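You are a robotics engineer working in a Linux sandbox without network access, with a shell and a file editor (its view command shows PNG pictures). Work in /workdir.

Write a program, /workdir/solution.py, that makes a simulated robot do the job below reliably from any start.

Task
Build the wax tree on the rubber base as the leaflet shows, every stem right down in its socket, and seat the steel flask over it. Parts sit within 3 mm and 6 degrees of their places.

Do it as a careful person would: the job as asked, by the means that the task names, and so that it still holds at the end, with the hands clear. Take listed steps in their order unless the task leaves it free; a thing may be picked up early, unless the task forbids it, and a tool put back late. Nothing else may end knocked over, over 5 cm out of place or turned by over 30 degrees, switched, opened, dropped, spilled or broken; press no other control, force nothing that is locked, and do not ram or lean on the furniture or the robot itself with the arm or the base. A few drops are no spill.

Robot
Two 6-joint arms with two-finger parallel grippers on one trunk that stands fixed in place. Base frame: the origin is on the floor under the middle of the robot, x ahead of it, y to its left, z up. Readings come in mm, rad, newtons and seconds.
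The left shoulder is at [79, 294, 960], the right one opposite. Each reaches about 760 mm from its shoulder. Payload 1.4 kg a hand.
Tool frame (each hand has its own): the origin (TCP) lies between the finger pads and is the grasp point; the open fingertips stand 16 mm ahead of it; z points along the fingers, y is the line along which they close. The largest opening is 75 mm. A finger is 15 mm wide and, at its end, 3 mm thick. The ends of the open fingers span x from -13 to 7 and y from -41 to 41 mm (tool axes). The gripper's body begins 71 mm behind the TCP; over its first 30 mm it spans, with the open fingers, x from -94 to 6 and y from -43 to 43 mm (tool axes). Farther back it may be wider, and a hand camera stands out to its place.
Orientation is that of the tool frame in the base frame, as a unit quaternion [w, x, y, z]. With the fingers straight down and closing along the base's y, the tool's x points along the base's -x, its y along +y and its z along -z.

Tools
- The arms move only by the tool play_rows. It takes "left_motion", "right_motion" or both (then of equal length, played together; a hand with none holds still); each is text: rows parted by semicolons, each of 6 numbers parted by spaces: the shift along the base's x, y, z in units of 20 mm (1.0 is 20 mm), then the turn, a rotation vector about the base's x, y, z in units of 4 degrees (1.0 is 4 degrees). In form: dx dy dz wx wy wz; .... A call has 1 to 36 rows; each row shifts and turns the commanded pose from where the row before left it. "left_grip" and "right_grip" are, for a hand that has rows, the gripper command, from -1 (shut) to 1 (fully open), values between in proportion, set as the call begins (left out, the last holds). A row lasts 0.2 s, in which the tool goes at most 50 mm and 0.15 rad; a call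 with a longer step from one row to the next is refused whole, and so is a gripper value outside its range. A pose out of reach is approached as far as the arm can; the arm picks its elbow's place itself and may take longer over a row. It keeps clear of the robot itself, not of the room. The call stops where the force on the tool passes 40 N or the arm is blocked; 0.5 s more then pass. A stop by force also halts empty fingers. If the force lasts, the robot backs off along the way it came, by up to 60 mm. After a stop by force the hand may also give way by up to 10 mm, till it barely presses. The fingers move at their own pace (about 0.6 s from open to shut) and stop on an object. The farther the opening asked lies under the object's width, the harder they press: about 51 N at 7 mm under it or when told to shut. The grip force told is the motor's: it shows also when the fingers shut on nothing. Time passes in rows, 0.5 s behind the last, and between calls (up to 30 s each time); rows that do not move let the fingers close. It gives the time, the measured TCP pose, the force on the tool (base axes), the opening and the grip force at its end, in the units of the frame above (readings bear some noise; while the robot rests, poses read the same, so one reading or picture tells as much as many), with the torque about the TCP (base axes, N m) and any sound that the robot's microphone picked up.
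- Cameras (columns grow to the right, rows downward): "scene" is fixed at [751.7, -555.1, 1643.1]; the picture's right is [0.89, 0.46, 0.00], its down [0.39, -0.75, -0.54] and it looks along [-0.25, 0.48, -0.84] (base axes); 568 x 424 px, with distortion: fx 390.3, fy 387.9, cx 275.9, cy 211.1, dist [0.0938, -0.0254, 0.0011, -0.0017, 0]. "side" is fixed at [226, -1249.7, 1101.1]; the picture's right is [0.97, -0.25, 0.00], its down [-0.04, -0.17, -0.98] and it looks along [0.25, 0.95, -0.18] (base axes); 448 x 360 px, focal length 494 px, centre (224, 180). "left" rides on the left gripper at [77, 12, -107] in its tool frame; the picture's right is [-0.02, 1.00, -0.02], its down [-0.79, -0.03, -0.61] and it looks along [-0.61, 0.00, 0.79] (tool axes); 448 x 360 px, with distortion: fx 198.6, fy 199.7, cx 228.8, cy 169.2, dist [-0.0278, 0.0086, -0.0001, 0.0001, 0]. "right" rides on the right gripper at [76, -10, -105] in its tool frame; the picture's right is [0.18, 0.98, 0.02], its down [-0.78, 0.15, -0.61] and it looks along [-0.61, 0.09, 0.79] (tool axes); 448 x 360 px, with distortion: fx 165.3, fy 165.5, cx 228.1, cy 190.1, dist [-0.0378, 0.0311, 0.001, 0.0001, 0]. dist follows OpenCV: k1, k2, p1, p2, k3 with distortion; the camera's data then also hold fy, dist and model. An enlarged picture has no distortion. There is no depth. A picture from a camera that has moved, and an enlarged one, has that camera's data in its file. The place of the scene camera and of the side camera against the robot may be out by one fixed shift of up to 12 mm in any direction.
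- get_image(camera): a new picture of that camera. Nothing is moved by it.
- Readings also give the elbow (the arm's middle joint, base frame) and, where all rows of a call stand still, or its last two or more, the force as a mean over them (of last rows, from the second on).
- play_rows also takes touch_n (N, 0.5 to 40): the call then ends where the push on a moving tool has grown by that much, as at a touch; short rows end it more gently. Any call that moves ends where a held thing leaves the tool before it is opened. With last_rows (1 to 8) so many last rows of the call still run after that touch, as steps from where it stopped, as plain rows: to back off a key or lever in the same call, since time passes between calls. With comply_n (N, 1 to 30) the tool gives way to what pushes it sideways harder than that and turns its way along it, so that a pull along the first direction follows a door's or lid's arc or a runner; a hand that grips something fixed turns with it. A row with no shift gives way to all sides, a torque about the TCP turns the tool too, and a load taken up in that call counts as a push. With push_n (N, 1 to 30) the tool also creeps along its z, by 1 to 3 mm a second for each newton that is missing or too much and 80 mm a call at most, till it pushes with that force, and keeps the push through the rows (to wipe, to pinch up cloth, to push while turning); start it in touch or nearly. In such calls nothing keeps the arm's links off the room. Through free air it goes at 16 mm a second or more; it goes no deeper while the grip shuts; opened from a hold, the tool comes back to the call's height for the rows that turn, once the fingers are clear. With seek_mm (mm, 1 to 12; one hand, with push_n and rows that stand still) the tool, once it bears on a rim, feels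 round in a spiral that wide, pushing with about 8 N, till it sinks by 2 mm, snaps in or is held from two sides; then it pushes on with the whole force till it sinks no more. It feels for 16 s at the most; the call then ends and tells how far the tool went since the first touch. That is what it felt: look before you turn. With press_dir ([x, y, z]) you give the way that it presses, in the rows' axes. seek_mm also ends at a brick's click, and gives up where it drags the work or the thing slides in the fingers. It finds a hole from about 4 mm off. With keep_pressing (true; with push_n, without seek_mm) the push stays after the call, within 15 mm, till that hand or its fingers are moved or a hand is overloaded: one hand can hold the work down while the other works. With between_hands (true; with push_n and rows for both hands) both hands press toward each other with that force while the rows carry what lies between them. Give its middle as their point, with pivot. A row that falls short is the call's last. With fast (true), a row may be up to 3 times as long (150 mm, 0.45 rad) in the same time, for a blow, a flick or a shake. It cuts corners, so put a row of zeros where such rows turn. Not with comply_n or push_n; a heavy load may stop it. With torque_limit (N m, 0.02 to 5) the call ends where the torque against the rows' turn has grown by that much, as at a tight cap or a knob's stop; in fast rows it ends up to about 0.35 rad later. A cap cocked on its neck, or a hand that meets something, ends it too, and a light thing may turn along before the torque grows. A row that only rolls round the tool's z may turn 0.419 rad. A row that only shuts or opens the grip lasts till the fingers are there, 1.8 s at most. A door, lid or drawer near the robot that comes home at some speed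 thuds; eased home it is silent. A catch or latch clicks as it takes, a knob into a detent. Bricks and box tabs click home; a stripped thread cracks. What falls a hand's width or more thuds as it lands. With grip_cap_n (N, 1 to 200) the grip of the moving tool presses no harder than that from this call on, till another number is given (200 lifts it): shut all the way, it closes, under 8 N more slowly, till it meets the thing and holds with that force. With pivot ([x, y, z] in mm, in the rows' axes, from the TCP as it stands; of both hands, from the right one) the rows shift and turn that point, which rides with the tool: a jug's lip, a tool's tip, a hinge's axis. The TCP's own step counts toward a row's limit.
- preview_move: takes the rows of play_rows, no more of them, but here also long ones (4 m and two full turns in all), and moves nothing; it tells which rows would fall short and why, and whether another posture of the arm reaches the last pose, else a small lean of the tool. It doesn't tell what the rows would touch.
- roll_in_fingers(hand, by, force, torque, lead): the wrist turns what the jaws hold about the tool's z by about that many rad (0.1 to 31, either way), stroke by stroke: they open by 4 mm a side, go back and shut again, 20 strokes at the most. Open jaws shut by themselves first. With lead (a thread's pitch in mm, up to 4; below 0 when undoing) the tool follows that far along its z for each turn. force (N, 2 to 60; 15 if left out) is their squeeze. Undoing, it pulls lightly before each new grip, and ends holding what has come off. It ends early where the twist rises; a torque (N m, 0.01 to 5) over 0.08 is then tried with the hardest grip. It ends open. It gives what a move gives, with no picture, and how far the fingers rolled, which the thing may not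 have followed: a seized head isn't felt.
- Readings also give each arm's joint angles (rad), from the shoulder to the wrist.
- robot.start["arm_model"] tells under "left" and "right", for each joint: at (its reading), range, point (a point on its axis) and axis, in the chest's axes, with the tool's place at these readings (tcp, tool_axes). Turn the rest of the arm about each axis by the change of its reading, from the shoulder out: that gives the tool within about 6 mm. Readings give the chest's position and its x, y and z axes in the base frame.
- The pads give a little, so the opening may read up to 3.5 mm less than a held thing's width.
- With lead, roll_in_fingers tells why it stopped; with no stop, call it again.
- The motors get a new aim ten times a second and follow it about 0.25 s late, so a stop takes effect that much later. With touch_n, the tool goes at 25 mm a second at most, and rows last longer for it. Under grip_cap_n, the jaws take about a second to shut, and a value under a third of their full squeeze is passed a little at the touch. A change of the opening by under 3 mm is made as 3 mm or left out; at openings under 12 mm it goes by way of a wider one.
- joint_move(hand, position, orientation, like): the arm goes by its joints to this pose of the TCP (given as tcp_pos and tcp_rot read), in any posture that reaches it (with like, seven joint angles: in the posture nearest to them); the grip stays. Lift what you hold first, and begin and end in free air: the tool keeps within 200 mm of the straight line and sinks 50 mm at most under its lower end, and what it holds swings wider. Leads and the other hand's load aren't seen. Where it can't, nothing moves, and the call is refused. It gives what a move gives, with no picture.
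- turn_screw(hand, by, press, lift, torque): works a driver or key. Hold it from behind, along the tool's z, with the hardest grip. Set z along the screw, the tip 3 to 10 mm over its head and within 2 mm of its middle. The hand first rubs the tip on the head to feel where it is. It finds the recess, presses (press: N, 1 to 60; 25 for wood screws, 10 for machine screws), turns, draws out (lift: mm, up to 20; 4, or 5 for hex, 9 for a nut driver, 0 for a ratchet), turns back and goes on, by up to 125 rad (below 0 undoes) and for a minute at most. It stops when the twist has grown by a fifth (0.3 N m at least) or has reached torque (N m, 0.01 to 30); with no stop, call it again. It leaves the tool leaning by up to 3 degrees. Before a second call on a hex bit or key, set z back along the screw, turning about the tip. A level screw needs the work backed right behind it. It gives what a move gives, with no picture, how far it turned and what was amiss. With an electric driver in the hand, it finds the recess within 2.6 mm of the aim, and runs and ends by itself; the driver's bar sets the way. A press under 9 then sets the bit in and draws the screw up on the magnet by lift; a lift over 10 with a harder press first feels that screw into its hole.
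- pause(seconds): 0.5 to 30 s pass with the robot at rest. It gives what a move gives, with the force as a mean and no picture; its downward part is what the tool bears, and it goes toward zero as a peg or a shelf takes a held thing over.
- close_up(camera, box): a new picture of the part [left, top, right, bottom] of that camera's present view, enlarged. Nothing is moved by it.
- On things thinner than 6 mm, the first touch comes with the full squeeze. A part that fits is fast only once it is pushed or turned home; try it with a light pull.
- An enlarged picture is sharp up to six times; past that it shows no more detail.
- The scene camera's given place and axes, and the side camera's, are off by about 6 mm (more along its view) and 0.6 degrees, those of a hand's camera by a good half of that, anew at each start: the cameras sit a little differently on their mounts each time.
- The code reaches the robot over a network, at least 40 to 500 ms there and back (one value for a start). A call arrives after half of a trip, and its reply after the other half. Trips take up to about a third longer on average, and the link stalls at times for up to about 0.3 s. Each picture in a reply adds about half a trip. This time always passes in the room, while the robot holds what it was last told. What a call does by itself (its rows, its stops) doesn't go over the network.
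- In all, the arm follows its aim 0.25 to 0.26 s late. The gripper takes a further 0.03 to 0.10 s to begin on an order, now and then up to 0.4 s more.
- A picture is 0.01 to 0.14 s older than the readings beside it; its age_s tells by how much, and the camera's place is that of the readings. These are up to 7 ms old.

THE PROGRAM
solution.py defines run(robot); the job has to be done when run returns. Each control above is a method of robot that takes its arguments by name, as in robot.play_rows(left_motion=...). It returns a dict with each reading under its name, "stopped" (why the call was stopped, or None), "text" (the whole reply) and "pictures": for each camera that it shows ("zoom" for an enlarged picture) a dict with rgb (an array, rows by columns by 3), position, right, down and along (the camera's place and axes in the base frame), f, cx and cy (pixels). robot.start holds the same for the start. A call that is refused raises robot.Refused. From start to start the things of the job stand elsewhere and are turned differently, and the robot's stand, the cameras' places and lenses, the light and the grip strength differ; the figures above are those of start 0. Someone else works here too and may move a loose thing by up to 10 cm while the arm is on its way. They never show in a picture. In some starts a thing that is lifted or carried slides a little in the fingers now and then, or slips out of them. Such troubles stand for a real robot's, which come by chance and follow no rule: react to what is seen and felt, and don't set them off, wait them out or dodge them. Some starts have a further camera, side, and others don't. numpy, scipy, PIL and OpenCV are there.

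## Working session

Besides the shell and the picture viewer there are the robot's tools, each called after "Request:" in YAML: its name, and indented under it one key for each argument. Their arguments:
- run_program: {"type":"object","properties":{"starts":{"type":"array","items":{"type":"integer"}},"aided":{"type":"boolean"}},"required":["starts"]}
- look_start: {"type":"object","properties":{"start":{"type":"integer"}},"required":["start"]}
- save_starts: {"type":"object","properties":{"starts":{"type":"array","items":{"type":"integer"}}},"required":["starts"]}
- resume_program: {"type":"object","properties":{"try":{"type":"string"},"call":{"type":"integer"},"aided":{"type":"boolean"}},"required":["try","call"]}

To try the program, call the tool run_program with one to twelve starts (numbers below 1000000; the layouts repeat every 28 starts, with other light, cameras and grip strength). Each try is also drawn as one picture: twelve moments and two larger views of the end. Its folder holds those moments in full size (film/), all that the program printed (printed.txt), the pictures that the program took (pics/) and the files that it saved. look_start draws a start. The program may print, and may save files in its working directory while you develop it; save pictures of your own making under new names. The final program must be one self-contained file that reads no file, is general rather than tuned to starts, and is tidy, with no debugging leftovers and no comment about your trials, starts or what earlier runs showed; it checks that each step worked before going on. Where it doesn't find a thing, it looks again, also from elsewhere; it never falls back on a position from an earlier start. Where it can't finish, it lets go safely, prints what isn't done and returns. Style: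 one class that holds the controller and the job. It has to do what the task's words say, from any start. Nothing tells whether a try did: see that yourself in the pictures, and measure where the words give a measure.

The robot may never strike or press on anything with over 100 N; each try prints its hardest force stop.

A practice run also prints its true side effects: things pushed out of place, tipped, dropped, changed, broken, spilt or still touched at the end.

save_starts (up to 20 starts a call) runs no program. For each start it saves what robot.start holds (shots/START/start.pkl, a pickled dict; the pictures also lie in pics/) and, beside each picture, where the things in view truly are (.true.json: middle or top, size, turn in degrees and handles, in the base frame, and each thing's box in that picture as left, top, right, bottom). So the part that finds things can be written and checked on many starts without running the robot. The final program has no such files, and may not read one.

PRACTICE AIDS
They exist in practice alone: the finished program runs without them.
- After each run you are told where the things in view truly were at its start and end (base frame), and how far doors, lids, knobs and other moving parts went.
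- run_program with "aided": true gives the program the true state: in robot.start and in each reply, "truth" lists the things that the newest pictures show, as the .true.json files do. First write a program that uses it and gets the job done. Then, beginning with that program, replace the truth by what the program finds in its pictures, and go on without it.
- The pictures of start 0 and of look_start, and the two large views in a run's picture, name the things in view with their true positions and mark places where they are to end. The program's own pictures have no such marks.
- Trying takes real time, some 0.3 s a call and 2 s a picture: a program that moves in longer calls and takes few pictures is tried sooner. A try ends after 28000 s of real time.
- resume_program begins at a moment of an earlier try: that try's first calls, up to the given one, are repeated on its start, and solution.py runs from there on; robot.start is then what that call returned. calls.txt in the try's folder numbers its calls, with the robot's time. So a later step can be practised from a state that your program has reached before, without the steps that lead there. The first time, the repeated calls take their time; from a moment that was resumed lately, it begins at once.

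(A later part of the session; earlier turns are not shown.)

```bash
cd /workdir; cat src/d_arm.py
```

```text
# ---------------------------------------------------------------- the arms
# Joints are counted here as: heading, three pitches (down is positive), swing, roll; all 0 with the arm stretched ahead.

AXES = np.array([Z, Y, Y, Y, Z, X])
JOINT_OFFSET = np.array([0.012, 0.015, 0.015, 0.03, 0.03, 0.05])  # how far the joints may be from their readings
JOINT_DRIFT = np.array([0.002, 0.006, 0.006, 0.006, 0.006, 0.006])  # how much that changes over a radian of travel
JOINT_PLAY = np.array([0.003, 0.0015, 0.0015, 0.004, 0.005, 0.006])  # how much of it is new after each move
STIFFNESS = np.array([80, 80, 80, 10, 10, 10]) * 1000  # N mm for each rad that a joint is off its aim
BALL = mesh(lathe([(0.5, -0.9), (1, -0.35), (1, 0.35), (0.5, 0.9)], 7))
PALM = np.array([(-94, -43, -101), (6, 43, -71)])
PALM_SHAPE = mesh(cuboid(*PALM))
PALM_STUDS = studs(PALM_SHAPE, 22)
FINGER_STUDS = np.vstack([points[(points[:, 2] > low) & (points[:, 2] <= high)] for points, low, high in
                          ((studs(fingers(20), 5), -2, 17), (studs(fingers(20), 10), -30, -2), (studs(fingers(20), 18), -72, -30))])
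FINE_STUDS = studs(fingers(20), 3)[studs(fingers(20), 3)[:, 2] > -35]
GRAZE = np.interp(np.r_[FINGER_STUDS[:, 2], PALM_STUDS[:, 2]], (-40, 5), (0, 4))  # fingertips may come nearer to the bench
TRAVEL_PACE = 32.0
STANDOFF = 35.0
OPEN_TO_LEAVE = 13.0
PASSING_COST = 7.0  # of passing a part from hand to hand
RELAY_COST = 38.0  # of setting it down and fetching it anew
RUN_UP = np.array([0.012, 0.014, 0.014, 0.02, 0.02, 0.02])  # travel after which a joint has forgotten how it stood
DETOURS = np.random.default_rng(0).normal(0, RUN_UP, (3000, 6))


def describe_arm(name, start):
    """An arm's link lengths, joint limits and bulk, from the robot's own data."""
    model, moving = start["arm_model"][name], [0, 1, 3, 4, 5, 6]
    chest = start["chest position"][2] * Z
    points, axes = np.array(model["point"])[moving] + chest, unit(np.array(model["axis"])[moving])
    tool = pose(Rotation.from_matrix(np.transpose(model["tool_axes"])).as_matrix(), model["tcp"] + chest)
    wrist = points[5] + axes[5] * (axes[5] @ (points[4] - points[5]))
    foot = np.r_[points[0, :2], points[1, 2]]
    arm = Record(name=name, foot=foot, wrist=apply(inverse(tool), wrist),
                 lengths=np.linalg.norm(np.diff([foot, *points[1:4], wrist], axis=0), axis=1))
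    arm.flange = turn(90 * DEG * Y) @ shift(-arm.wrist)
    q = joints(arm, tool)
    sign = np.sign(np.einsum("kij,kj,ki->k", links(arm, q)[:6, :3, :3], AXES, axes))
    arm.limits = arm.ends = np.sort(q + sign * (np.array(model["range"]).T - model["at"])[:, moving], axis=0)
    arm.ends[0, 2] = max(arm.ends[0, 2], 0.03)
    arm.mount = inverse(tool_pose(start, name)) @ camera_pose(start["pictures"][name])
    camera = apply(arm.mount, -14 * Z)
    balls = ([(1, x * X, 45) for x in np.linspace(0, arm.lengths[1], 6)]
             + [(2, k * arm.lengths[2] * X + (1 - k) * 55 * Z, 36) for k in np.linspace(0, 1, 8)]
             + [(3, arm.lengths[3] * k * X + z * Z, 36) for k, z in ((0.5, 0), (1, 0), (1, 50))]
             + [(6, np.array([-44, 0, -125]), 33), (6, camera, 18)]
             + [(6, camera * [k, k, 1], 10) for k in (0, 0.2, 0.4, 0.6, 0.8)])
    arm.ball_links, arm.ball_points, arm.ball_radii = map(np.array, zip(*balls))
    return arm


def tool_pose(reply, name):
    return pose(Rotation.from_quat(np.roll(reply[f"{name}_tcp_rot"], -1)).as_matrix(), reply[f"{name}_tcp_pos"])


def camera_pose(picture):
    axes = np.transpose([picture["right"], picture["down"], picture["along"]])
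    return pose(Rotation.from_matrix(axes).as_matrix(), picture["position"])


def links(arm, q):
    """The frames of the six joints and of the tool, for one posture or for many."""
    T, frames = np.eye(4), []
    for k, offset in enumerate([arm.foot, *np.outer(arm.lengths, X), 0 * X]):
        K, angle = np.pad(skew(AXES[k]), (0, 1)), q[..., k, None, None]
        T = T @ (shift(offset) + np.sin(angle) * K + (1 - np.cos(angle)) * (K @ K))
        frames.append(T)
    return np.stack(frames + [T @ arm.flange], axis=-3)


def tool_at(arm, q):
    return links(arm, q)[..., 6, :, :]


def tool_motion(arm, q):
    """How the tool is nudged by each joint."""
    frames = links(arm, q)
    frames = inverse(frames[6]) @ frames[:6]
    axes = np.einsum("kij,kj->ki", frames[:, :3, :3], AXES)
    return np.c_[np.cross(frames[:, :3, 3], axes), axes].T


def pressing(arm, T, point, force):
    """Where to aim so that a tool that is held up at T presses on a point with a force. A soft arm does not press the way it is aimed."""
    q = joints(arm, T)
    return tool_at(arm, q + force @ (adjoint(shift(-point) @ T) @ tool_motion(arm, q))[:3] / STIFFNESS)


def stretch(arm, q):
    """A measure of how much the shoulder bears in a posture."""
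    return 90 + np.linalg.norm((links(arm, q)[5, :3, 3] - arm.foot)[:2])


def bend(arm, out, up, pitch):
    """The three pitch joints that bring the fourth joint so far out and up from the shoulder."""
    upper, lower = arm.lengths[1:3]
    cosine = (out ** 2 + up ** 2 - upper ** 2 - lower ** 2) / (2 * upper * lower)
    elbow = np.arccos(np.clip(cosine, -1, 1)) - np.maximum(cosine - 1, 0)
    shoulder = np.arctan2(-up, out) - np.arctan2(lower * np.sin(elbow), upper + lower * np.cos(elbow))
    return shoulder, elbow, pitch - shoulder - elbow


def joints(arm, T):
    """The posture for one tool pose or for many. Out of reach, it lies outside the joints' limits."""
    x, y, z = np.moveaxis(T[..., :3, :3] @ arm.wrist + T[..., :3, 3] - arm.foot, -1, 0)
    heading = np.arctan2(y, x)
    c, s = np.cos(heading)[..., None], np.sin(heading)[..., None]
    ahead, aside, above = c * T[..., 0, :3] + s * T[..., 1, :3], c * T[..., 1, :3] - s * T[..., 0, :3], T[..., 2, :3]
    pitch = np.arctan2(-above[..., 2], ahead[..., 2])
    top = np.sin(pitch)[..., None] * ahead + np.cos(pitch)[..., None] * above
    pitches = bend(arm, np.hypot(x, y) - arm.lengths[0] - arm.lengths[3] * np.cos(pitch), z + arm.lengths[3] * np.sin(pitch), pitch)
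    return np.stack([heading, *pitches, np.arcsin(np.clip(aside[..., 2], -1, 1)), np.arctan2(top[..., 1], -top[..., 0])], axis=-1)


def leeway(arm, q):
    """How far (rad) a posture keeps from the joints' limits, from a stretched elbow and from a folded wrist."""
    return np.minimum(q - arm.limits[0] - [0, 0, 0.12, 0, 0.25, 0], arm.limits[1] - q - [0, 0, 0.3, 0, 0.25, 0]).min(-1)


def overreach(arm, q):
    """How far (rad) the worst of some postures lies beyond the joints' limits."""
    return np.maximum(arm.limits[0] - q, q - arm.limits[1]).max()


def bulk(arm, q, narrow, wide):
    """The room that an arm takes in each of several postures while its fingers move between two openings."""
    frames = links(arm, np.atleast_2d(q))
    carriers = frames[:, arm.ball_links]
    balls = np.einsum("nkij,kj->nki", carriers[..., :3, :3], arm.ball_points) + carriers[..., :3, 3]
    narrow, wide = (np.broadcast_to(width, len(frames))[:, None] for width in (narrow, wide))
    return Record(T=frames[:, 6], balls=balls, radii=arm.ball_radii, narrow=narrow, wide=wide)


def hand_studs(body):
    """Points on the fingers and the palm."""
    side = np.r_[np.sign(FINGER_STUDS[:, 1]), np.zeros(len(PALM_STUDS))]
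    return apply(body.T, np.vstack([FINGER_STUDS, PALM_STUDS]) + (side * (body.wide / 2 - 10))[..., None] * Y)


def box_distance(dx, dy, dz):
    outside = np.sqrt(np.maximum(dx, 0) ** 2 + np.maximum(dy, 0) ** 2 + np.maximum(dz, 0) ** 2)
    return outside + np.minimum(np.maximum(np.maximum(dx, dy), dz), 0)


def hand_distance(body, points, which=slice(None)):
    """Distance of each point from the fingers and the palm, for each posture."""
    x, y, z = np.moveaxis(apply(inverse(body.T[which]), points), -1, 0)
    y, least, thickness = np.abs(y), np.interp(z, FINGER[:, 0], FINGER[:, 1]), np.interp(z, FINGER[:, 0], FINGER[:, 2])
    finger = box_distance(np.maximum(0.77 * (least - x), x - 7),
                          np.maximum(body.narrow[which] / 2 - y, y - body.wide[which] / 2 - thickness), np.maximum(z - 16, -71 - z))
    return np.minimum(finger, box_distance(*[np.maximum(low - v, v - high) for v, low, high in zip((x, y, z), *PALM)]))


def open_hand(T, width, opening):
    """Hands at poses T whose fingers move between a width and that much more."""
    return Record(T=T, narrow=np.reshape(width, (-1, 1)), wide=np.reshape(width + opening, (-1, 1)))


@functools.lru_cache
def own_costs(kind):
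    """What each grip costs by itself. It is no good if more of the hand than its pads touches the part."""
    grips, points = kind.grips, studs(kind.shape, kind.shape.radius / 12)
    hands = open_hand(grips.T, grips.width + 9, grips.opening - 9)
    room = np.min([hand_distance(hands, share).min(1) for share in np.array_split(points, 16)], axis=0)
    return grips.cost + np.where(room > 1.2, 3 / np.clip(room, 1, 3), np.inf)


@functools.cache
def relay_costs(kind):
    """What it costs to set a part down from each grip and to fetch it anew: more if the hand can't lay it down as it should lie."""
    dive = (kind.rests[0].T @ kind.twins[:, None] @ kind.grips.T)[..., 2, 2].min(0)
    return RELAY_COST * np.interp(dive, (-0.6, -0.3), (1, 2))


def fingertips(place, yaw, pitch, roll):
    """The pose of a hand whose shut fingertips are at a place."""
    return shift(place) @ turn(yaw * DEG * Z) @ turn(pitch * DEG * Y) @ turn(roll * DEG * X) @ turn(90 * DEG * Y) @ shift([-2.5, 0, -16])


def touch(T, cost=0.0, hover=0.0, press=0.0):
    """A way to set shut fingers on a part, told like a grip."""
    return Record(T=T, width=0.0, opening=0.0, cost=cost, rough=True, hover=hover, press=press)


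@functools.cache
def hooks(kind):
    """Ways to draw a lying ring over the bench with shut fingertips: dipped steeply into its hole, or else pressed on its far wall."""
    points, ways = apply(turn(90 * DEG * X), studs(kind.shape, 1.5)), []
    for yaw, side in itertools.product(np.arange(0, 360, 10) * DEG, (1, -1)):
        for (pitch, place), roll in itertools.product(((57, (2, 0, 2.3)), (72, (0.7, 0, 1.2))), (12, 45)):
            ways.append(touch(turn(yaw * Z) @ fingertips(place, 0, pitch, side * roll), roll / 45, 9, 0.5))
        for (far, cost), (pitch, roll) in itertools.product(((13.5, 8), (10.5, 11), (0, 28), (-8, 30)), ((28, 85), (35, 85), (35, 60), (45, 30))):
            T = turn(yaw * Z) @ fingertips([far, 0, 10], 0, pitch, side * roll)
            for _ in range(5):
                T[2, 3] -= hand_distance(open_hand(T[None], 0, 0), points).min()
            ways.append(touch(T, cost, 9, 3))
    ways = table(ways)
    ways.T = turn(-90 * DEG * X) @ ways.T
    return ways


# Ways to set shut fingertips before one side of a ring that stands in the rack, so as to swivel it on its stem.
PRODS = table([touch(fingertips([x, -9, 0], *angles)) for x, *angles in itertools.product((-10, 10), (60, 90, 120), (25, 40, 55, 75), range(-90, 91, 45))])


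def may_pass(thing):
    """Whether a part may go from hand to hand: a ring always, another wax part only if it has fallen over."""
    return thing.kind in TIERS or thing.kind not in BULKY and thing.rest.T[2, 2] < 0.95


def passing_costs(giver, kind, held, width, opening):
    """What it costs the other hand, for each twin of each grip, to take over a part that a hand holds like this."""
    tools = (held @ kind.twins[:, None] @ kind.grips.T).reshape(-1, 4, 4)
    cost = np.resize(np.where(kind.grips.hover > 0, np.inf, own_costs(kind)), len(tools))
    cost += np.interp(tools[:, 2, 2], (-0.85, -0.5, 0.5), (4, 0, 0), np.inf, np.inf)  # the wrists can't turn the hands to face each other
    points = [FINE_STUDS + np.sign(FINE_STUDS) * Y * (span / 2 - 10) for span in (width, width + opening)]
    points = np.vstack(points + [hand_studs(open_hand(np.eye(4), width, 0))[0]])
    margins = np.interp(points[:, 2], (-50, -30), (16, 0))
    for back, stride, weight in ((0, 9, 0), (0, 1, 12), (12, 1, 4)):
        live = np.isfinite(cost)
        poses = tools[live] @ shift(-back * Z)
        taker = open_hand(poses, *[np.resize(span, len(live))[live] for span in (kind.grips.width, kind.grips.opening)])
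        room = (hand_distance(taker, points[::stride]) - margins[::stride]).min(1)
        for body, owner in ((taker, giver), (open_hand(inverse(poses), width, opening), giver.other)):
            carried = owner.ball_links == 6
            room = np.minimum(room, (hand_distance(body, owner.ball_points[carried]) - owner.ball_radii[carried] - 6).min(1))
        cost[live] += np.where(room > 2, weight / np.clip(room, 1, 10), np.inf)
    return cost.reshape(len(kind.twins), -1)


@functools.cache
def passing_table(giver, kind, k):
    return passing_costs(giver, kind, inverse(kind.grips.T[k]), kind.grips.width[k], min(kind.grips.opening[k], OPEN_TO_LEAVE)).min(0)


def onward_costs(arm, thing, taking, fitting):
    """What it costs to seat a part from each grip of a hand, given both hands' fitting costs. Grips that are cheap to take may pass it on."""
    kind, onward = thing.kind, fitting[arm].copy()
    for k in np.argsort(taking)[:80 * may_pass(thing)]:
        if taking[k] + PASSING_COST + 4 + fitting[arm.other].min() < (taking + onward).min():
            onward[k] = min(onward[k], PASSING_COST + (passing_table(arm, kind, k) + fitting[arm.other]).min())
    return onward


def arm_distance(body, points):
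    """Distance of the arm's links and of its camera from the nearest of some points, for each posture."""
    return (KDTree(points).query(body.balls, distance_upper_bound=120)[0] - body.radii).min(1)


def arms_distance(body, rival):
    """Distance between an arm in each of its postures and the other arm in any of its postures."""
    guard = body.radii + np.where(np.arange(len(body.radii)) < 17, 38, 6)
    room = (KDTree(hand_studs(rival).reshape(-1, 3)).query(body.balls, distance_upper_bound=150)[0] - guard).min(1)
    for centres in rival.balls:
        between_balls = np.linalg.norm(body.balls[:, :, None] - centres, axis=-1) - (body.radii + guard)[:, None] / 2
        room = np.minimum(room, (np.minimum(between_balls.min(1), hand_distance(body, centres)) - guard).min(1))
    return room


def trunk_distance(body):
    """Distance of an arm's wrist and hand from the robot's trunk and from its own upper arm."""
    centres = np.concatenate([body.balls[:, 14:], apply(body.T, [(0, 0, -15), (-44, 0, -75)])], axis=1)
    beam = np.hypot(np.maximum(centres[..., 0] - 165, 0), np.maximum(centres[..., 2] - 950, 0))
    own = (np.linalg.norm(centres[:, :, None] - body.balls[:, None, :8], axis=-1) - body.radii[:8]).min(2)
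    return (np.minimum(np.minimum(beam, own), centres[..., 0] - 50) - np.r_[body.radii[14:], 45, 70]).min(1)


def lookouts(arm, random):
    """Many postures from which an arm's camera might watch, with the camera's pose in each."""
    heading, out, up, pitch, swing, roll = random.uniform([-1.4, 80, -130, -0.3, -1.2, -1.9], [1.4, 480, 330, 2.1, 1.2, 1.9], (16000, 6)).T
    q = np.stack([heading, *bend(arm, out, up, pitch), swing, roll], axis=-1)
    q = q[leeway(arm, q) > 0.12]
    q = q[trunk_distance(bulk(arm, q, 0, 75)) > 25]
    return Record(q=q, eye=tool_at(arm, q) @ arm.mount)


def raised(arm, q, height, drawn_in):
    """A posture with the tool lifted to at least some height and drawn toward the shoulder."""
    frames = links(arm, q)
    x, y, up = frames[3, :3, 3] - frames[1, :3, 3]
    up += max(height - frames[6, 2, 3], 0)
    longest = max(np.linalg.norm(frames[3, :3, 3] - frames[1, :3, 3]), 0.98 * arm.lengths[1:3].sum())
    out = min(max(np.hypot(x, y) - drawn_in, min(np.hypot(x, y), 150)), np.sqrt(max(longest ** 2 - up ** 2, 0)))
    return np.clip(np.r_[q[0], bend(arm, out, up, q[1:4].sum()), q[4:]], arm.limits[0] + 0.08, arm.limits[1] - 0.08)


def run_up_for(arm, T, way):
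    """Where the joints start from to come to T against way: each travels far enough to forget how it stood."""
    q = joints(arm, T)
    straight = joints(arm, shift(way) @ T) - q
    starts = np.sign(straight + DETOURS) * np.maximum(np.abs(straight + DETOURS), RUN_UP)
    return starts[np.linalg.norm((starts - straight) @ tool_motion(arm, q).T * [1, 1, 1, 70, 70, 70], axis=1).argmin()]


def eased_path(arm, stops, pace):
    """Postures, one a row, that lead through some stops and slow down at each. pace is in mm a row."""
    path = [stops[0]]
    for a, b in itertools.pairwise(stops):
        poses = tool_at(arm, np.linspace(a, b, 9))
        length = 8 * max(max(distance, 280 * angle) for distance, angle in map(gap, poses, poses[1:]))
        share = np.linspace(0, 1, int(np.ceil(1.5 * (length - 0.1) / pace)) + 1)[1:, None]
        path += list(a + (b - a) * share ** 2 * (3 - 2 * share))


def straight_path(arm, A, B, pace):
    """Postures, one a row, that take the tool straight from A to B."""
    distance, angle = gap(A, B)
    rows = int(max(distance, 150 * angle) / pace) + 1
    return joints(arm, np.array([between(A, B, (row + 1) / rows) for row in range(rows)]))


# ---------------------------------------------------------------- the bench

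BENCH_HEIGHT = 740.0  # where the search for the bench's top begins
HANDY_PLACE = 380 * X  # where both arms work with ease
EASY_REACH = 590.0
OFF_TRUNK = 290.0  # from how far ahead the trunk leaves room for any grip
CELL = 5.0
LEVELS = np.r_[0, RACK_HEIGHT, 40:361:20]  # heights at which the room over the bench is charted
BENCH_GRID = np.stack(np.meshgrid(np.arange(100, 1000, CELL), np.arange(-750, 750, CELL), [0.0], indexing="ij"), axis=-1)[:, :, 0]


def cells(points):
    """Index into the bench's maps for each point."""
    index = np.rint((points[..., :2] - BENCH_GRID[0, 0, :2]) / CELL).astype(int)
    return tuple(np.moveaxis(np.clip(index, 0, np.array(BENCH_GRID.shape[:2]) - 1), -1, 0))


def beyond_front_edge(bare):
    """The cells between the robot and the bench: its edge is the straight line along which the bare top ends most often."""
    columns = np.flatnonzero(bare.any(0))
    front = bare.argmax(0)[columns]
    lines = front[:-25, None] + ((front[25:] - front[:-25]) / (columns[25:] - columns[:-25]))[:, None] * (np.arange(bare.shape[1]) - columns[:-25, None])
    ahead = lines[:, columns] - front
    return np.arange(len(bare))[:, None] < lines[np.argmax((np.abs(ahead) < 2).sum(1) - (ahead > 3).sum(1))] + 3
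```

```bash
cd /workdir; cat src/g_move.py src/i_plan.py
```

```text
    # ------------------------------------------------------------ keeping clear

    def body(self, arm):
        return bulk(arm, arm.q, 0, arm.width)

    def is_laden(self, arm):
        """Whether an arm carries something that makes it sag and has to stay upright."""
        return bool(arm.load) and arm.load.kind in BULKY

    def obstacles(self, *but):
        """Points on all that stands on the bench, part by part."""
        return [self.surface(thing) for thing in self.known(*but, *[arm.load for arm in self.arms])]

    def headroom(self, points):
        """Height of points over the bench and the holders."""
        tops = self.clutter[cells(points)]
        return points[..., 2] - self.bench.T[2, 3] - np.where(tops < LEVELS[2], tops, RACK_HEIGHT)

    def dip(self, points, radii=0):
        """How deep each set of points reaches into room where something might stand. Few things are tall, so it counts less high up."""
        height = points[..., 2] - self.bench.T[2, 3]
        return ((self.clutter[cells(points)] + radii - height) * np.minimum(np.exp(1 - height / 90), 1)).max(-1, initial=0)

    def clearance(self, body, obstacles, rival=None):
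        """For each posture of an arm: its distance from what is known, and how deep it dips into what is not."""
        hand = hand_studs(body)
        room = np.minimum((self.headroom(hand) + GRAZE).min(1), (self.headroom(body.balls) - body.radii).min(1) - 3)
        room = np.minimum(room, trunk_distance(body))
        if rival:
            room = np.minimum(room, arms_distance(body, rival))
            obstacles = obstacles + list(hand_studs(rival))
        for points in obstacles:
            middle = points.mean(0)
            near = hand_distance(body, [middle])[:, 0] < np.linalg.norm(points - middle, axis=1).max() + np.where(room > 0, 30, -np.inf)
            room[near] = np.minimum(room[near], hand_distance(body, points, near).min(1))
        if obstacles:
            room = np.minimum(room, arm_distance(body, np.vstack(obstacles)) - 5)
        return room, np.maximum(self.dip(hand[:, GRAZE == 0]), self.dip(body.balls, body.radii))

    def route(self, arm, q, rival=None):
        """A clear path to a posture, or None. If no plain way is clear, ways that swerve at random are tried."""
        obstacles, best = self.obstacles(), (np.inf, None)
        nearest = KDTree(np.vstack(obstacles + (list(hand_studs(rival)) if rival else []) + [np.zeros(3)]))
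        for swerve, height, drawn_in in itertools.product(np.linspace(0, 0.3, 1 if self.is_laden(arm) else 10), (0, 70, 120, 180, 250, 330), (0, 90, 250)):
            if drawn_in and best[0] < 25 or swerve and best[0] < np.inf:
                continue
            vias = [raised(arm, end + self.random.normal(0, swerve, 6), self.bench.T[2, 3] + height, drawn_in) for end in (arm.goal, q)]
            path = eased_path(arm, [arm.goal, *vias, q], TRAVEL_PACE)
            body = bulk(arm, path, arm.width, arm.width)
            room, dip = self.clearance(body, obstacles, rival)
            low = apply(body.T @ arm.load.T, arm.load.kind.studs) if arm.load else apply(body.T, [16 * Z])
            if arm.load:
                room = np.minimum(room, np.minimum(nearest.query(low, distance_upper_bound=60)[0] - (18 if self.is_laden(arm) else 4), self.headroom(low)).min(1))
            dip = np.maximum(dip, self.dip(low))
            cost = 0.1 * len(path) + np.sum(np.maximum(1 - room / 28, 0) ** 2) * 8 + dip.sum() / 15
            if room[-1] < -1.5 and not height + drawn_in + swerve: log("  END", room[-1].round(1), self.clearance(body, [])[0][-1].round(1), self.clearance(body, obstacles)[0][-1].round(1), rival and arms_distance(body, rival)[-1].round(1))  # DEV
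            if room.min() > min(8, room[0] - 1.5, max(room[-1], -14 * self.is_laden(arm)) - 1.5) and cost < best[0]:
                best = cost, path
        return best[1]

    # ------------------------------------------------------------ moving

    def play(self, arm, aims, **options):
        """Sends postures as rows. The robot rounds each row, so the sum of what was sent is kept."""
        rows = []
        for T in tool_at(arm, np.array(aims)):
            distance, angle = gap(arm.sent, T)
            for left in range(int(max(distance / 48, angle / 0.145)) + 1, 0, -1):
                step, spin = np.round((T[:3, 3] - arm.sent[:3, 3]) / left, 1), np.round(rotvec(T @ inverse(arm.sent)) / left, 3)
                arm.sent = pose((turn(spin) @ arm.sent)[:3, :3], arm.sent[:3, 3] + step)
                rows.append(" ".join(f"{value:.6f}" for value in np.r_[step / 20, spin / (4 * DEG)]))
        for first in range(0, len(rows), 36):
            reply = self.robot.play_rows(**{f"{arm.name}_motion": ";".join(rows[first:first + 36])}, **options)
            self.take_readings(reply)
            self.reply = reply  # DEV
            reason = reply["stopped"] or next((value for key, value in reply.items() if "out of reach" in key), None)
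            if reason:
                self.start_afresh(arm, reply)
                raise RuntimeError(f"the {arm.name} arm was stopped: {reason}")

    def start_afresh(self, arm, reply):
        """After a stop it is unknown how far the command had got, so it is set to where the arm is."""
        arm.sent = tool_pose(reply, arm.name)
        with contextlib.suppress(self.robot.Refused):
            self.take_readings(self.robot.joint_move(hand=arm.name, position=reply[f"{arm.name}_tcp_pos"], orientation=reply[f"{arm.name}_tcp_rot"],
                                                     like=reply[f"{arm.name}_joint angles"]))
        self.relax(arm)

    def relax(self, arm):
        """Makes the place where an arm has come to rest its goal, so that it presses on nothing."""
        arm.goal, arm.trim, arm.lead = arm.q, arm.read - arm.q, np.zeros(6)

    def follow(self, arm, postures, **options):
        """Moves through postures, one a row, leading each joint by as much as its friction holds it back."""
        if overreach(arm, np.array(postures)) > max(0.07, overreach(arm, arm.goal) + 0.03):
            raise RuntimeError(f"the {arm.name} arm does not reach that far")
        aims = []
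        for q in postures:
            friction = arm.friction * [1, stretch(arm, q) / stretch(arm, arm.home), 1, 1, 1, 1]
            arm.lead, arm.goal = np.clip(arm.lead + 4 * (q - arm.goal), -friction, friction), q
            aims.append(np.clip(q + arm.lead + arm.trim, arm.ends[0] + 0.015, arm.ends[1] - 0.015))
        self.play(arm, aims + aims[-1:], **options)

    def slide(self, arm, T, pace=4.0):
        self.follow(arm, straight_path(arm, tool_at(arm, arm.goal), T, pace))

    def wiggle(self, arm, about, radius, twist):
        """Spirals the tool out and in again round the z of a frame, twisting to and fro about it."""
        T, share = tool_at(arm, arm.goal), np.linspace(0, 1, 30)
        waves = np.sin(np.pi * share) ** 0.5 * np.array([np.cos(8 * np.pi * share), np.sin(8 * np.pi * share), np.sin(6 * np.pi * share)])
        self.follow(arm, [joints(arm, nudge(about, np.r_[radius * x, radius * y, 0, 0, 0, twist * z]) @ inverse(about) @ T) for x, y, z in waves.T])

    def set_opening(self, arm, width):
        self.follow(arm, [arm.goal], **{f"{arm.name}_grip": float(np.clip(width / 37.5 - 1, -1, 1))})

    def measure_friction(self, arm):
        """Comes to one posture from both sides: half the difference is what each joint's friction holds back."""
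        swing, stops = np.array([0.05, -0.05, 0.06, -0.06, -0.06, 0.06]), []
        self.follow(arm, np.linspace(arm.goal, arm.home, 5))
        for side in (1, -1, 1, -1):
            self.follow(arm, [arm.home + side * share * swing for share in (0.5, 1, 1, *np.linspace(1, 0, 8))])
            stops.append(side * arm.read)
        arm.friction = np.abs(np.mean(stops, axis=0))

    def take_post(self, arm, focus, across, distance=190, rival=None, groups=(), scenery=(), loads=()):
        """Moves a hand, clear of the other arm and of where its load will be, to where its camera has a good view of a point.

        Each group of points should show among the scenery, best when seen along across: a direction, or the axes of a plane.
        """
        q, eye = np.vstack([arm.goal, arm.lookouts.q]), np.concatenate([[self.world(arm.camera)], arm.lookouts.eye])
        seen = apply(inverse(eye), focus + 30 * np.vstack([np.eye(3), -np.eye(3)]))
        own = [prop(shape, pose()) for shape in (fingers(arm.width), fingers(0), PALM_SHAPE)] + [prop(thing.kind.shape, thing.T) for thing in self.carried_by(arm)]
        own = np.vstack([apply(inverse(arm.mount) @ item.T, item.shape.points)[item.shape.faces] for item in own])
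        sees = in_view(arm.camera.lens, seen, 0.03).all(1)
        sees[sees] = (first_hits(own, seen[sees].reshape(-1, 3)).reshape(-1, 6) == 0).all(1)
        sight = eye[:, :3, 3] - focus
        cost = np.abs(np.linalg.norm(sight, axis=1) - distance) / 130 + 12 * ~sees + 0.5 * np.abs(q - arm.goal) @ [1, 1, 0.6, 0.3, 0.3, 0.2]
        cost += 4 * (1 - np.linalg.norm(unit(sight) @ np.atleast_2d(across).T, axis=1))
        cost = self.vary(cost + self.snag_costs(eye) * (self.failures > 0))
        cost[0] -= 1
        shortlist = np.r_[np.argsort(cost)[:250], np.argsort(cost)[250::40]]
        room, dip = self.clearance(bulk(arm, q[shortlist], 0, 75), [*self.obstacles(), *loads], rival or self.body(arm.other))
        shortlist, cost = shortlist[room > 25], (cost[shortlist] + dip / 1.5 + 30 / np.maximum(room, 1))[room > 25]
        for points in groups:
            framed = in_view(arm.camera.lens, apply(inverse(eye[shortlist]), points), 0.05).mean(1)
            cost += 5 * (2 - framed - visible_share(points, eye[shortlist, :3, 3], scenery))
        for index in shortlist[np.argsort(cost)[:6]]:
            if index == 0:
                return
            path = self.route(arm, q[index], self.body(arm.other))
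            if path is not None:
                arm.trim = -arm.errors[0]
                return self.follow(arm, path)
        raise RuntimeError(f"the {arm.name} arm finds no way to make room")

    # ------------------------------------------------------------ choosing grips and places

    def vary(self, costs):
        """Costs, upset the more the more steps have just failed, so that the next try differs."""
        return costs + min(self.failures, 4) * (2 * self.random.random() + self.random.random(np.shape(costs)))

    def snag_costs(self, eyes):
        """What it costs to have a hand's camera near where it was when one of the last steps failed."""
        return sum(8 * np.exp(-np.sum((eyes[..., :3, 3] - snag) ** 2, axis=-1) / 50 ** 2) for snag in self.snags[-8:])

    def grip_costs(self, arm, tools, widths, cost, lift, opening, obstacles, held=False, wary=False):
        """Adds what it costs to have the tool at each pose, to come or go with open fingers and to lift.

        A grip that is held already may do with smaller margins. A wary hand keeps out of
        room that has not been seen to be free, unless looking again and again has not helped.
        """
        stages = joints(arm, np.array([tools, tools @ shift(-STANDOFF * Z), shift(lift) @ tools]))
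        spare, deepest = leeway(arm, stages).min(0), 5 + 15 * max(self.failures - 1, 0) if wary else np.inf
        cost = cost + np.where(spare > 0.02 - 0.06 * held, 0.25 / np.maximum(spare, 0.02), np.inf)
        if wary:
            cost = cost + self.snag_costs(tools @ shift(-STANDOFF * Z) @ arm.mount)
        for q, weight in zip(stages, (10 if wary else 15, 5, 3)):
            live = np.isfinite(cost)
            if live.any():
                spans = [np.broadcast_to(span, live.shape)[live] for span in (widths, widths + opening)]
                room, dip = self.clearance(bulk(arm, q[live], *spans), obstacles)
                cost[live] += np.where((room > 1 - 1.5 * held) & (dip < deepest), weight / np.clip(room, 1, 25), np.inf) + np.sqrt(dip)
        return cost

    def has_room(self, arm, thing, T, width, opening, slack=1):
        """Whether a hand can get to a pose round a part that is not quite where it was planned."""
        q = joints(arm, T)
        return leeway(arm, q) > -0.05 * slack and self.clearance(bulk(arm, q, width, width + opening), self.obstacles(thing))[0][0] > -0.5 * slack ** 2

    def lift_for(self, thing):
        return (45 if thing.kind is FLASK else 30) * Z if thing.parent is self.bench else (thing.seat.clear + 20) * self.world(thing)[:3, 2]

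    def taking_costs(self, arm, thing, T, lift=30 * Z):
        kind, grips = thing.kind, thing.kind.grips
        costs = np.where(grips.rough & (self.is_in_rack(thing) or thing.parent in self.things), np.inf, own_costs(kind))
        return self.grip_costs(arm, T @ kind.twins[:, None] @ grips.T, grips.width, costs, lift, grips.opening, self.obstacles(thing), wary=True)

    def fitting_costs(self, arm, seat, tree=(), gone=(), held=False):
        """What each twin of each grip, or of the grip that is held, costs at a seat. The hand's camera should see the part's tip."""
        kind, T = seat.kind, self.world(seat.parent) @ seat.T
        grips = Record(T=inverse(arm.load.T)[None], width=arm.width, rough=arm.grip.rough) if held else kind.grips
        tools, ousted = T @ kind.twins[:, None] @ grips.T, [thing for thing in self.things if thing.seat is seat or thing.kind is kind is BASE]
        obstacles = self.obstacles(*ousted, *gone) + [apply(item.T, studs(item.shape, 5)) for item in tree]
        if seat.parent is self.bench:
            return self.grip_costs(arm, tools, grips.width, 0, 25 * Z, OPEN_TO_LEAVE, obstacles, held)
        if kind is HUB:  # the palm has to keep well off the sprue's top
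            obstacles.append(apply(self.world(seat.parent), SPRUE.studs + 8 * Z))
        cost = self.grip_costs(arm, tools, grips.width, np.where(grips.rough, np.inf, 0), (seat.clear + 22) * T[:3, 2], OPEN_TO_LEAVE, obstacles, held)
        live = np.isfinite(cost)
        if kind is not FLASK:
            cost += 10 * ~in_view(arm.camera.lens, (inverse(tools @ arm.mount) @ T @ shift(kind.tip - 15 * Z))[..., :3, 3], 0.02)
        if kind in TIERS and live.any():
            marks = apply(T, kind.tip + seat.depth * Z + np.array([(0, y, z) for y in (-4, 4) for z in (2, 9)]))
            tree = tree or [item for item in self.scenery() if item.owner and item.owner.seat and item.owner not in ousted]
            cost[live] += 10 * (1 - visible_share(marks, (tools[live] @ arm.mount)[:, :3, 3], tree))
        return cost

    def ways_to_fit(self, thing, T, lift, fitting):
        """For each seat, given its fitting costs: the cheapest way to get a part there from T, as (cost, arm, grip)."""
        kind, ways = thing.kind, [[] for _ in fitting]
        for arm in self.arms:
            taking = self.vary(self.taking_costs(arm, thing, T, lift))
            for costs, found in zip(fitting, ways):
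                onward = np.minimum(onward_costs(arm, thing, taking.min(0), costs), relay_costs(kind))
                found.append(((taking + onward).min(), arm, cheapest(kind, kind.grips, taking + onward)))
        return [min(found, key=lambda way: way[0]) for found in ways]

    def seat_costs(self, seat):
        return {arm: self.fitting_costs(arm, seat).min(0) for arm in self.arms}

    def meeting(self, giver, costs):
        """The cheapest way to pass on what a hand holds, given what each grip costs the other: (cost, the giver's posture, that grip)."""
        taker, kind = giver.other, giver.load.kind
        offers = np.tile(np.eye(4), (50000, 1, 1))
        offers[:, :3, :3] = Rotation.random(len(offers), self.random).as_matrix()
        offers[:, :3, 3] = self.random.uniform([280, -150, 80], [540, 150, 320], (len(offers), 3)) + self.bench.T[:3, 3]
        giving = joints(giver, np.array([offers, offers @ shift(-STANDOFF * Z)]))
        live = leeway(giver, giving).min(0) > 0.25
        offers, giving, obstacles, best = offers[live], giving[:, live], self.obstacles(), (np.inf, None, None)
        ease = 0.08 * np.abs(giving[0] - giver.goal).sum(1)
        ease += (offers[:, 2, 3] - self.bench.T[2, 3] - 80) / 150 + 2 * np.exp(-self.room_for()[cells(offers[:, :3, 3])] / 30)  # best low over the bare bench
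        for _ in range(40):
            cost, grip = PASSING_COST + costs.min(), cheapest(kind, kind.grips, costs)
            if cost + 2 >= best[0]:
                break
            costs.flat[costs.argmin()] = np.inf
            taking = joints(taker, np.array([offers @ giver.load.T @ grip.T @ shift(-back * Z) for back in (0, STANDOFF)]))
            spare = np.minimum(leeway(taker, taking), leeway(giver, giving)).min(0)
            effort = cost + ease + 0.3 / np.maximum(spare, 0.01)
            for n in np.argsort(effort)[:min(25, np.sum((spare > 0.1) & (effort + 0.5 < best[0])))]:
                bodies = bulk(giver, giving[:, n], 0, giver.width), bulk(taker, taking[:, n], 0, 30)
                rooms, dips = np.hstack([self.clearance(body, obstacles) for body in bodies])
                least = min(rooms.min() - 15, arms_distance(*bodies).min())
                total = effort[n] + 25 / np.clip(least, 1e-3, 30) + dips.max() / 5
                if least > 3 and total < best[0]:
                    best = total, giving[0, n], grip
                    self.note = round(cost, 1), round(least), offers[n, :3, 3].round()  # DEV
        return best

    def way_to_pass(self, giver, fitting):
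        """The cheapest meeting from which a part gets to its seat: in the other hand or, if need be, by being passed back."""
        kind = giver.load.kind
        costs = self.vary(passing_costs(giver, kind, giver.load.T, giver.width, min(giver.grip.opening, OPEN_TO_LEAVE)))
        way = self.meeting(giver, costs + fitting[giver.other])
        if way[0] > RELAY_COST - 8:
            way = self.meeting(giver, costs + onward_costs(giver.other, giver.load, costs.min(0), fitting))
        return way

    def room_for(self, *things):
        """For each cell of the bench, how far it is from all but some parts and the bare top."""
        free = cv2.morphologyEx((self.bare > 1).astype(np.uint8), cv2.MORPH_CLOSE, np.ones((3, 3)))
        for points in self.obstacles(*things):
            free[cells(points)] = 0
        return CELL * cv2.distanceTransform(free, cv2.DIST_L2, 5)

    def way_to_swivel(self, thing):
        """The cheapest way to swivel a ring that stands in the rack: (cost, arm, prod, push)."""
        T, ways = self.world(thing), []
        for arm in self.arms:
            costs = self.vary(self.grip_costs(arm, T @ thing.kind.twins[:, None] @ PRODS.T, 0, 0, 0 * Z, 0, self.obstacles(thing), wary=True))
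            prod = cheapest(thing.kind, PRODS, costs)
            ways.append((costs.min(), arm, prod, -13 * np.sign(prod.T[1, 3]) * T[:3, 1]))
        return min(ways, key=lambda way: way[0])

    def way_to_draw(self, thing):
        """The cheapest way to draw a lying ring nearer and into the open: (cost, arm, hook, pull)."""
        kind, T, room, obstacles, best = thing.kind, self.world(thing), self.room_for(thing), self.obstacles(thing), (np.inf,)
        tools = T @ kind.twins[:, None] @ hooks(kind).T
        for arm, angle in itertools.product(self.arms, range(0, 360, 15)):
            pulls = apply(turn(angle * DEG * Z), np.outer(range(0, 76, 15), X))
            costs = np.where((tools[..., :3, 2] @ unit(pulls[1]) < -0.4) | (tools[..., 2, 2] < -0.8), 0, np.inf)  # a low hand can only pull toward itself
            rooms = np.minimum(room[cells(T[:3, 3] + pulls)], 60)
            reach = np.linalg.norm((T[:3, 3] + pulls - arm.foot)[:, :2], axis=1)
            bother = 0.4 * (np.maximum(reach - EASY_REACH, 0) + np.maximum(OFF_TRUNK - T[0, 3] - pulls[:, 0], 0)) - 0.3 * rooms
            for k in range(1, len(pulls)):
                if rooms[k] < min(rooms[0] - 3, 20) or bother[k:].min() >= bother[0]:
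                    break
                costs = np.maximum(costs, self.grip_costs(arm, tools, 0, hooks(kind).cost, pulls[k], 0, obstacles, wary=True))
                if k > 1 and bother[k] < bother[0]:
                    total = self.vary(2 * costs + bother[k])
                    best = min(best, (total.min(), arm, cheapest(kind, hooks(kind), total), pulls[k]), key=lambda way: way[0])
        return best

    def free_spots(self, thing, count, movable=()):
        """Places on the bare bench with room for a part, well apart, the handiest for both arms first."""
        room = self.room_for(thing, *movable) - min(thing.kind.shape.radius, 57)
        cost = np.where(room > 8, np.linalg.norm(BENCH_GRID - HANDY_PLACE, axis=-1) - 2 * np.minimum(room, 45), np.inf)
        spots = []
        while len(spots) < count and cost.min() < np.inf:
            spots.append(BENCH_GRID.reshape(-1, 3)[cost.argmin()])
            cost[np.linalg.norm(BENCH_GRID - spots[-1], axis=-1) < 40] = np.inf
        return spots

    def bench_seat(self, kind, spot, yaw, rest=None):
        rest = rest or kind.rests[0]
        return Record(rest=rest, **vars(make_seat(kind, self.bench, shift(spot - FALL_HEIGHT * (rest in kind.falls) * Z) @ turn(yaw * Z) @ rest.T, 0)))

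    def way_to_relay(self, arm, fitting):
        """The cheapest place to set a part down so that it can be taken anew with a grip that suits its seat: (cost, place, twin)."""
        thing, best = arm.load, (np.inf,)
        rests = thing.kind.rests[:1] + [thing.rest] * (thing.kind not in TIERS and thing.rest in thing.kind.falls)
        for spot, (rest, yaw) in itertools.product(self.free_spots(thing, 5), [(rest, yaw) for rest in rests for yaw in rest.yaws[::2]]):
            place = self.bench_seat(thing.kind, spot, yaw, rest)
            costs = self.fitting_costs(arm, place, held=True)
            if costs.min() < np.inf:
                cost = 12 + costs.min() + self.ways_to_fit(thing, self.bench.T @ place.T, 30 * Z, [fitting])[0][0]
                best = min(best, (cost, place, thing.kind.twins[costs.argmin()]), key=lambda way: way[0])
        return best

    def small_parts(self, site=None):
        """The hubs and rings that lie loose on the bench, or only those that lie on a site for the base."""
        return [thing for thing in self.known() if thing.parent is self.bench and thing.kind in (HUB, *TIERS) and not thing.rest.holder
                and (not site or np.linalg.norm((self.surface(thing) - self.world(site)[:3, 3])[:, :2], axis=1).min() < 64)]

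    def site_cost(self, site, fetching):
        """How hard it would be to clear a site, to build the tree there and to watch that. fetching is what a ring costs each hand."""
        base, blockers = Record(parent=self.bench, T=site.T), self.small_parts(site)
        sprue = sprue_seat(base)
        hub = hub_seat(sprue, 0)
        tree = [prop(seat.kind.shape, self.world(seat)) for seat in (site, sprue, hub)]
        costs = [min(70, *[(self.fitting_costs(arm, seat, tree[:parts], [self.base, *blockers]) + own_costs(seat.kind)).min()
                           + 2 * fetching[arm] * (seat.parent is hub) for arm in self.arms])
                 for seat, parts in [(flask_seat(base), 1), (hub, 2)] + [(seat, 3) for seat in ring_seats(hub, TIERS[0])]]
        distance = max(np.linalg.norm((site.T[:3, 3] - arm.foot)[:2]) for arm in self.arms)
        return sum(costs) + sum(4 if thing.kind is HUB else 10 for thing in blockers) + max(distance - 500, 0) / 12
```

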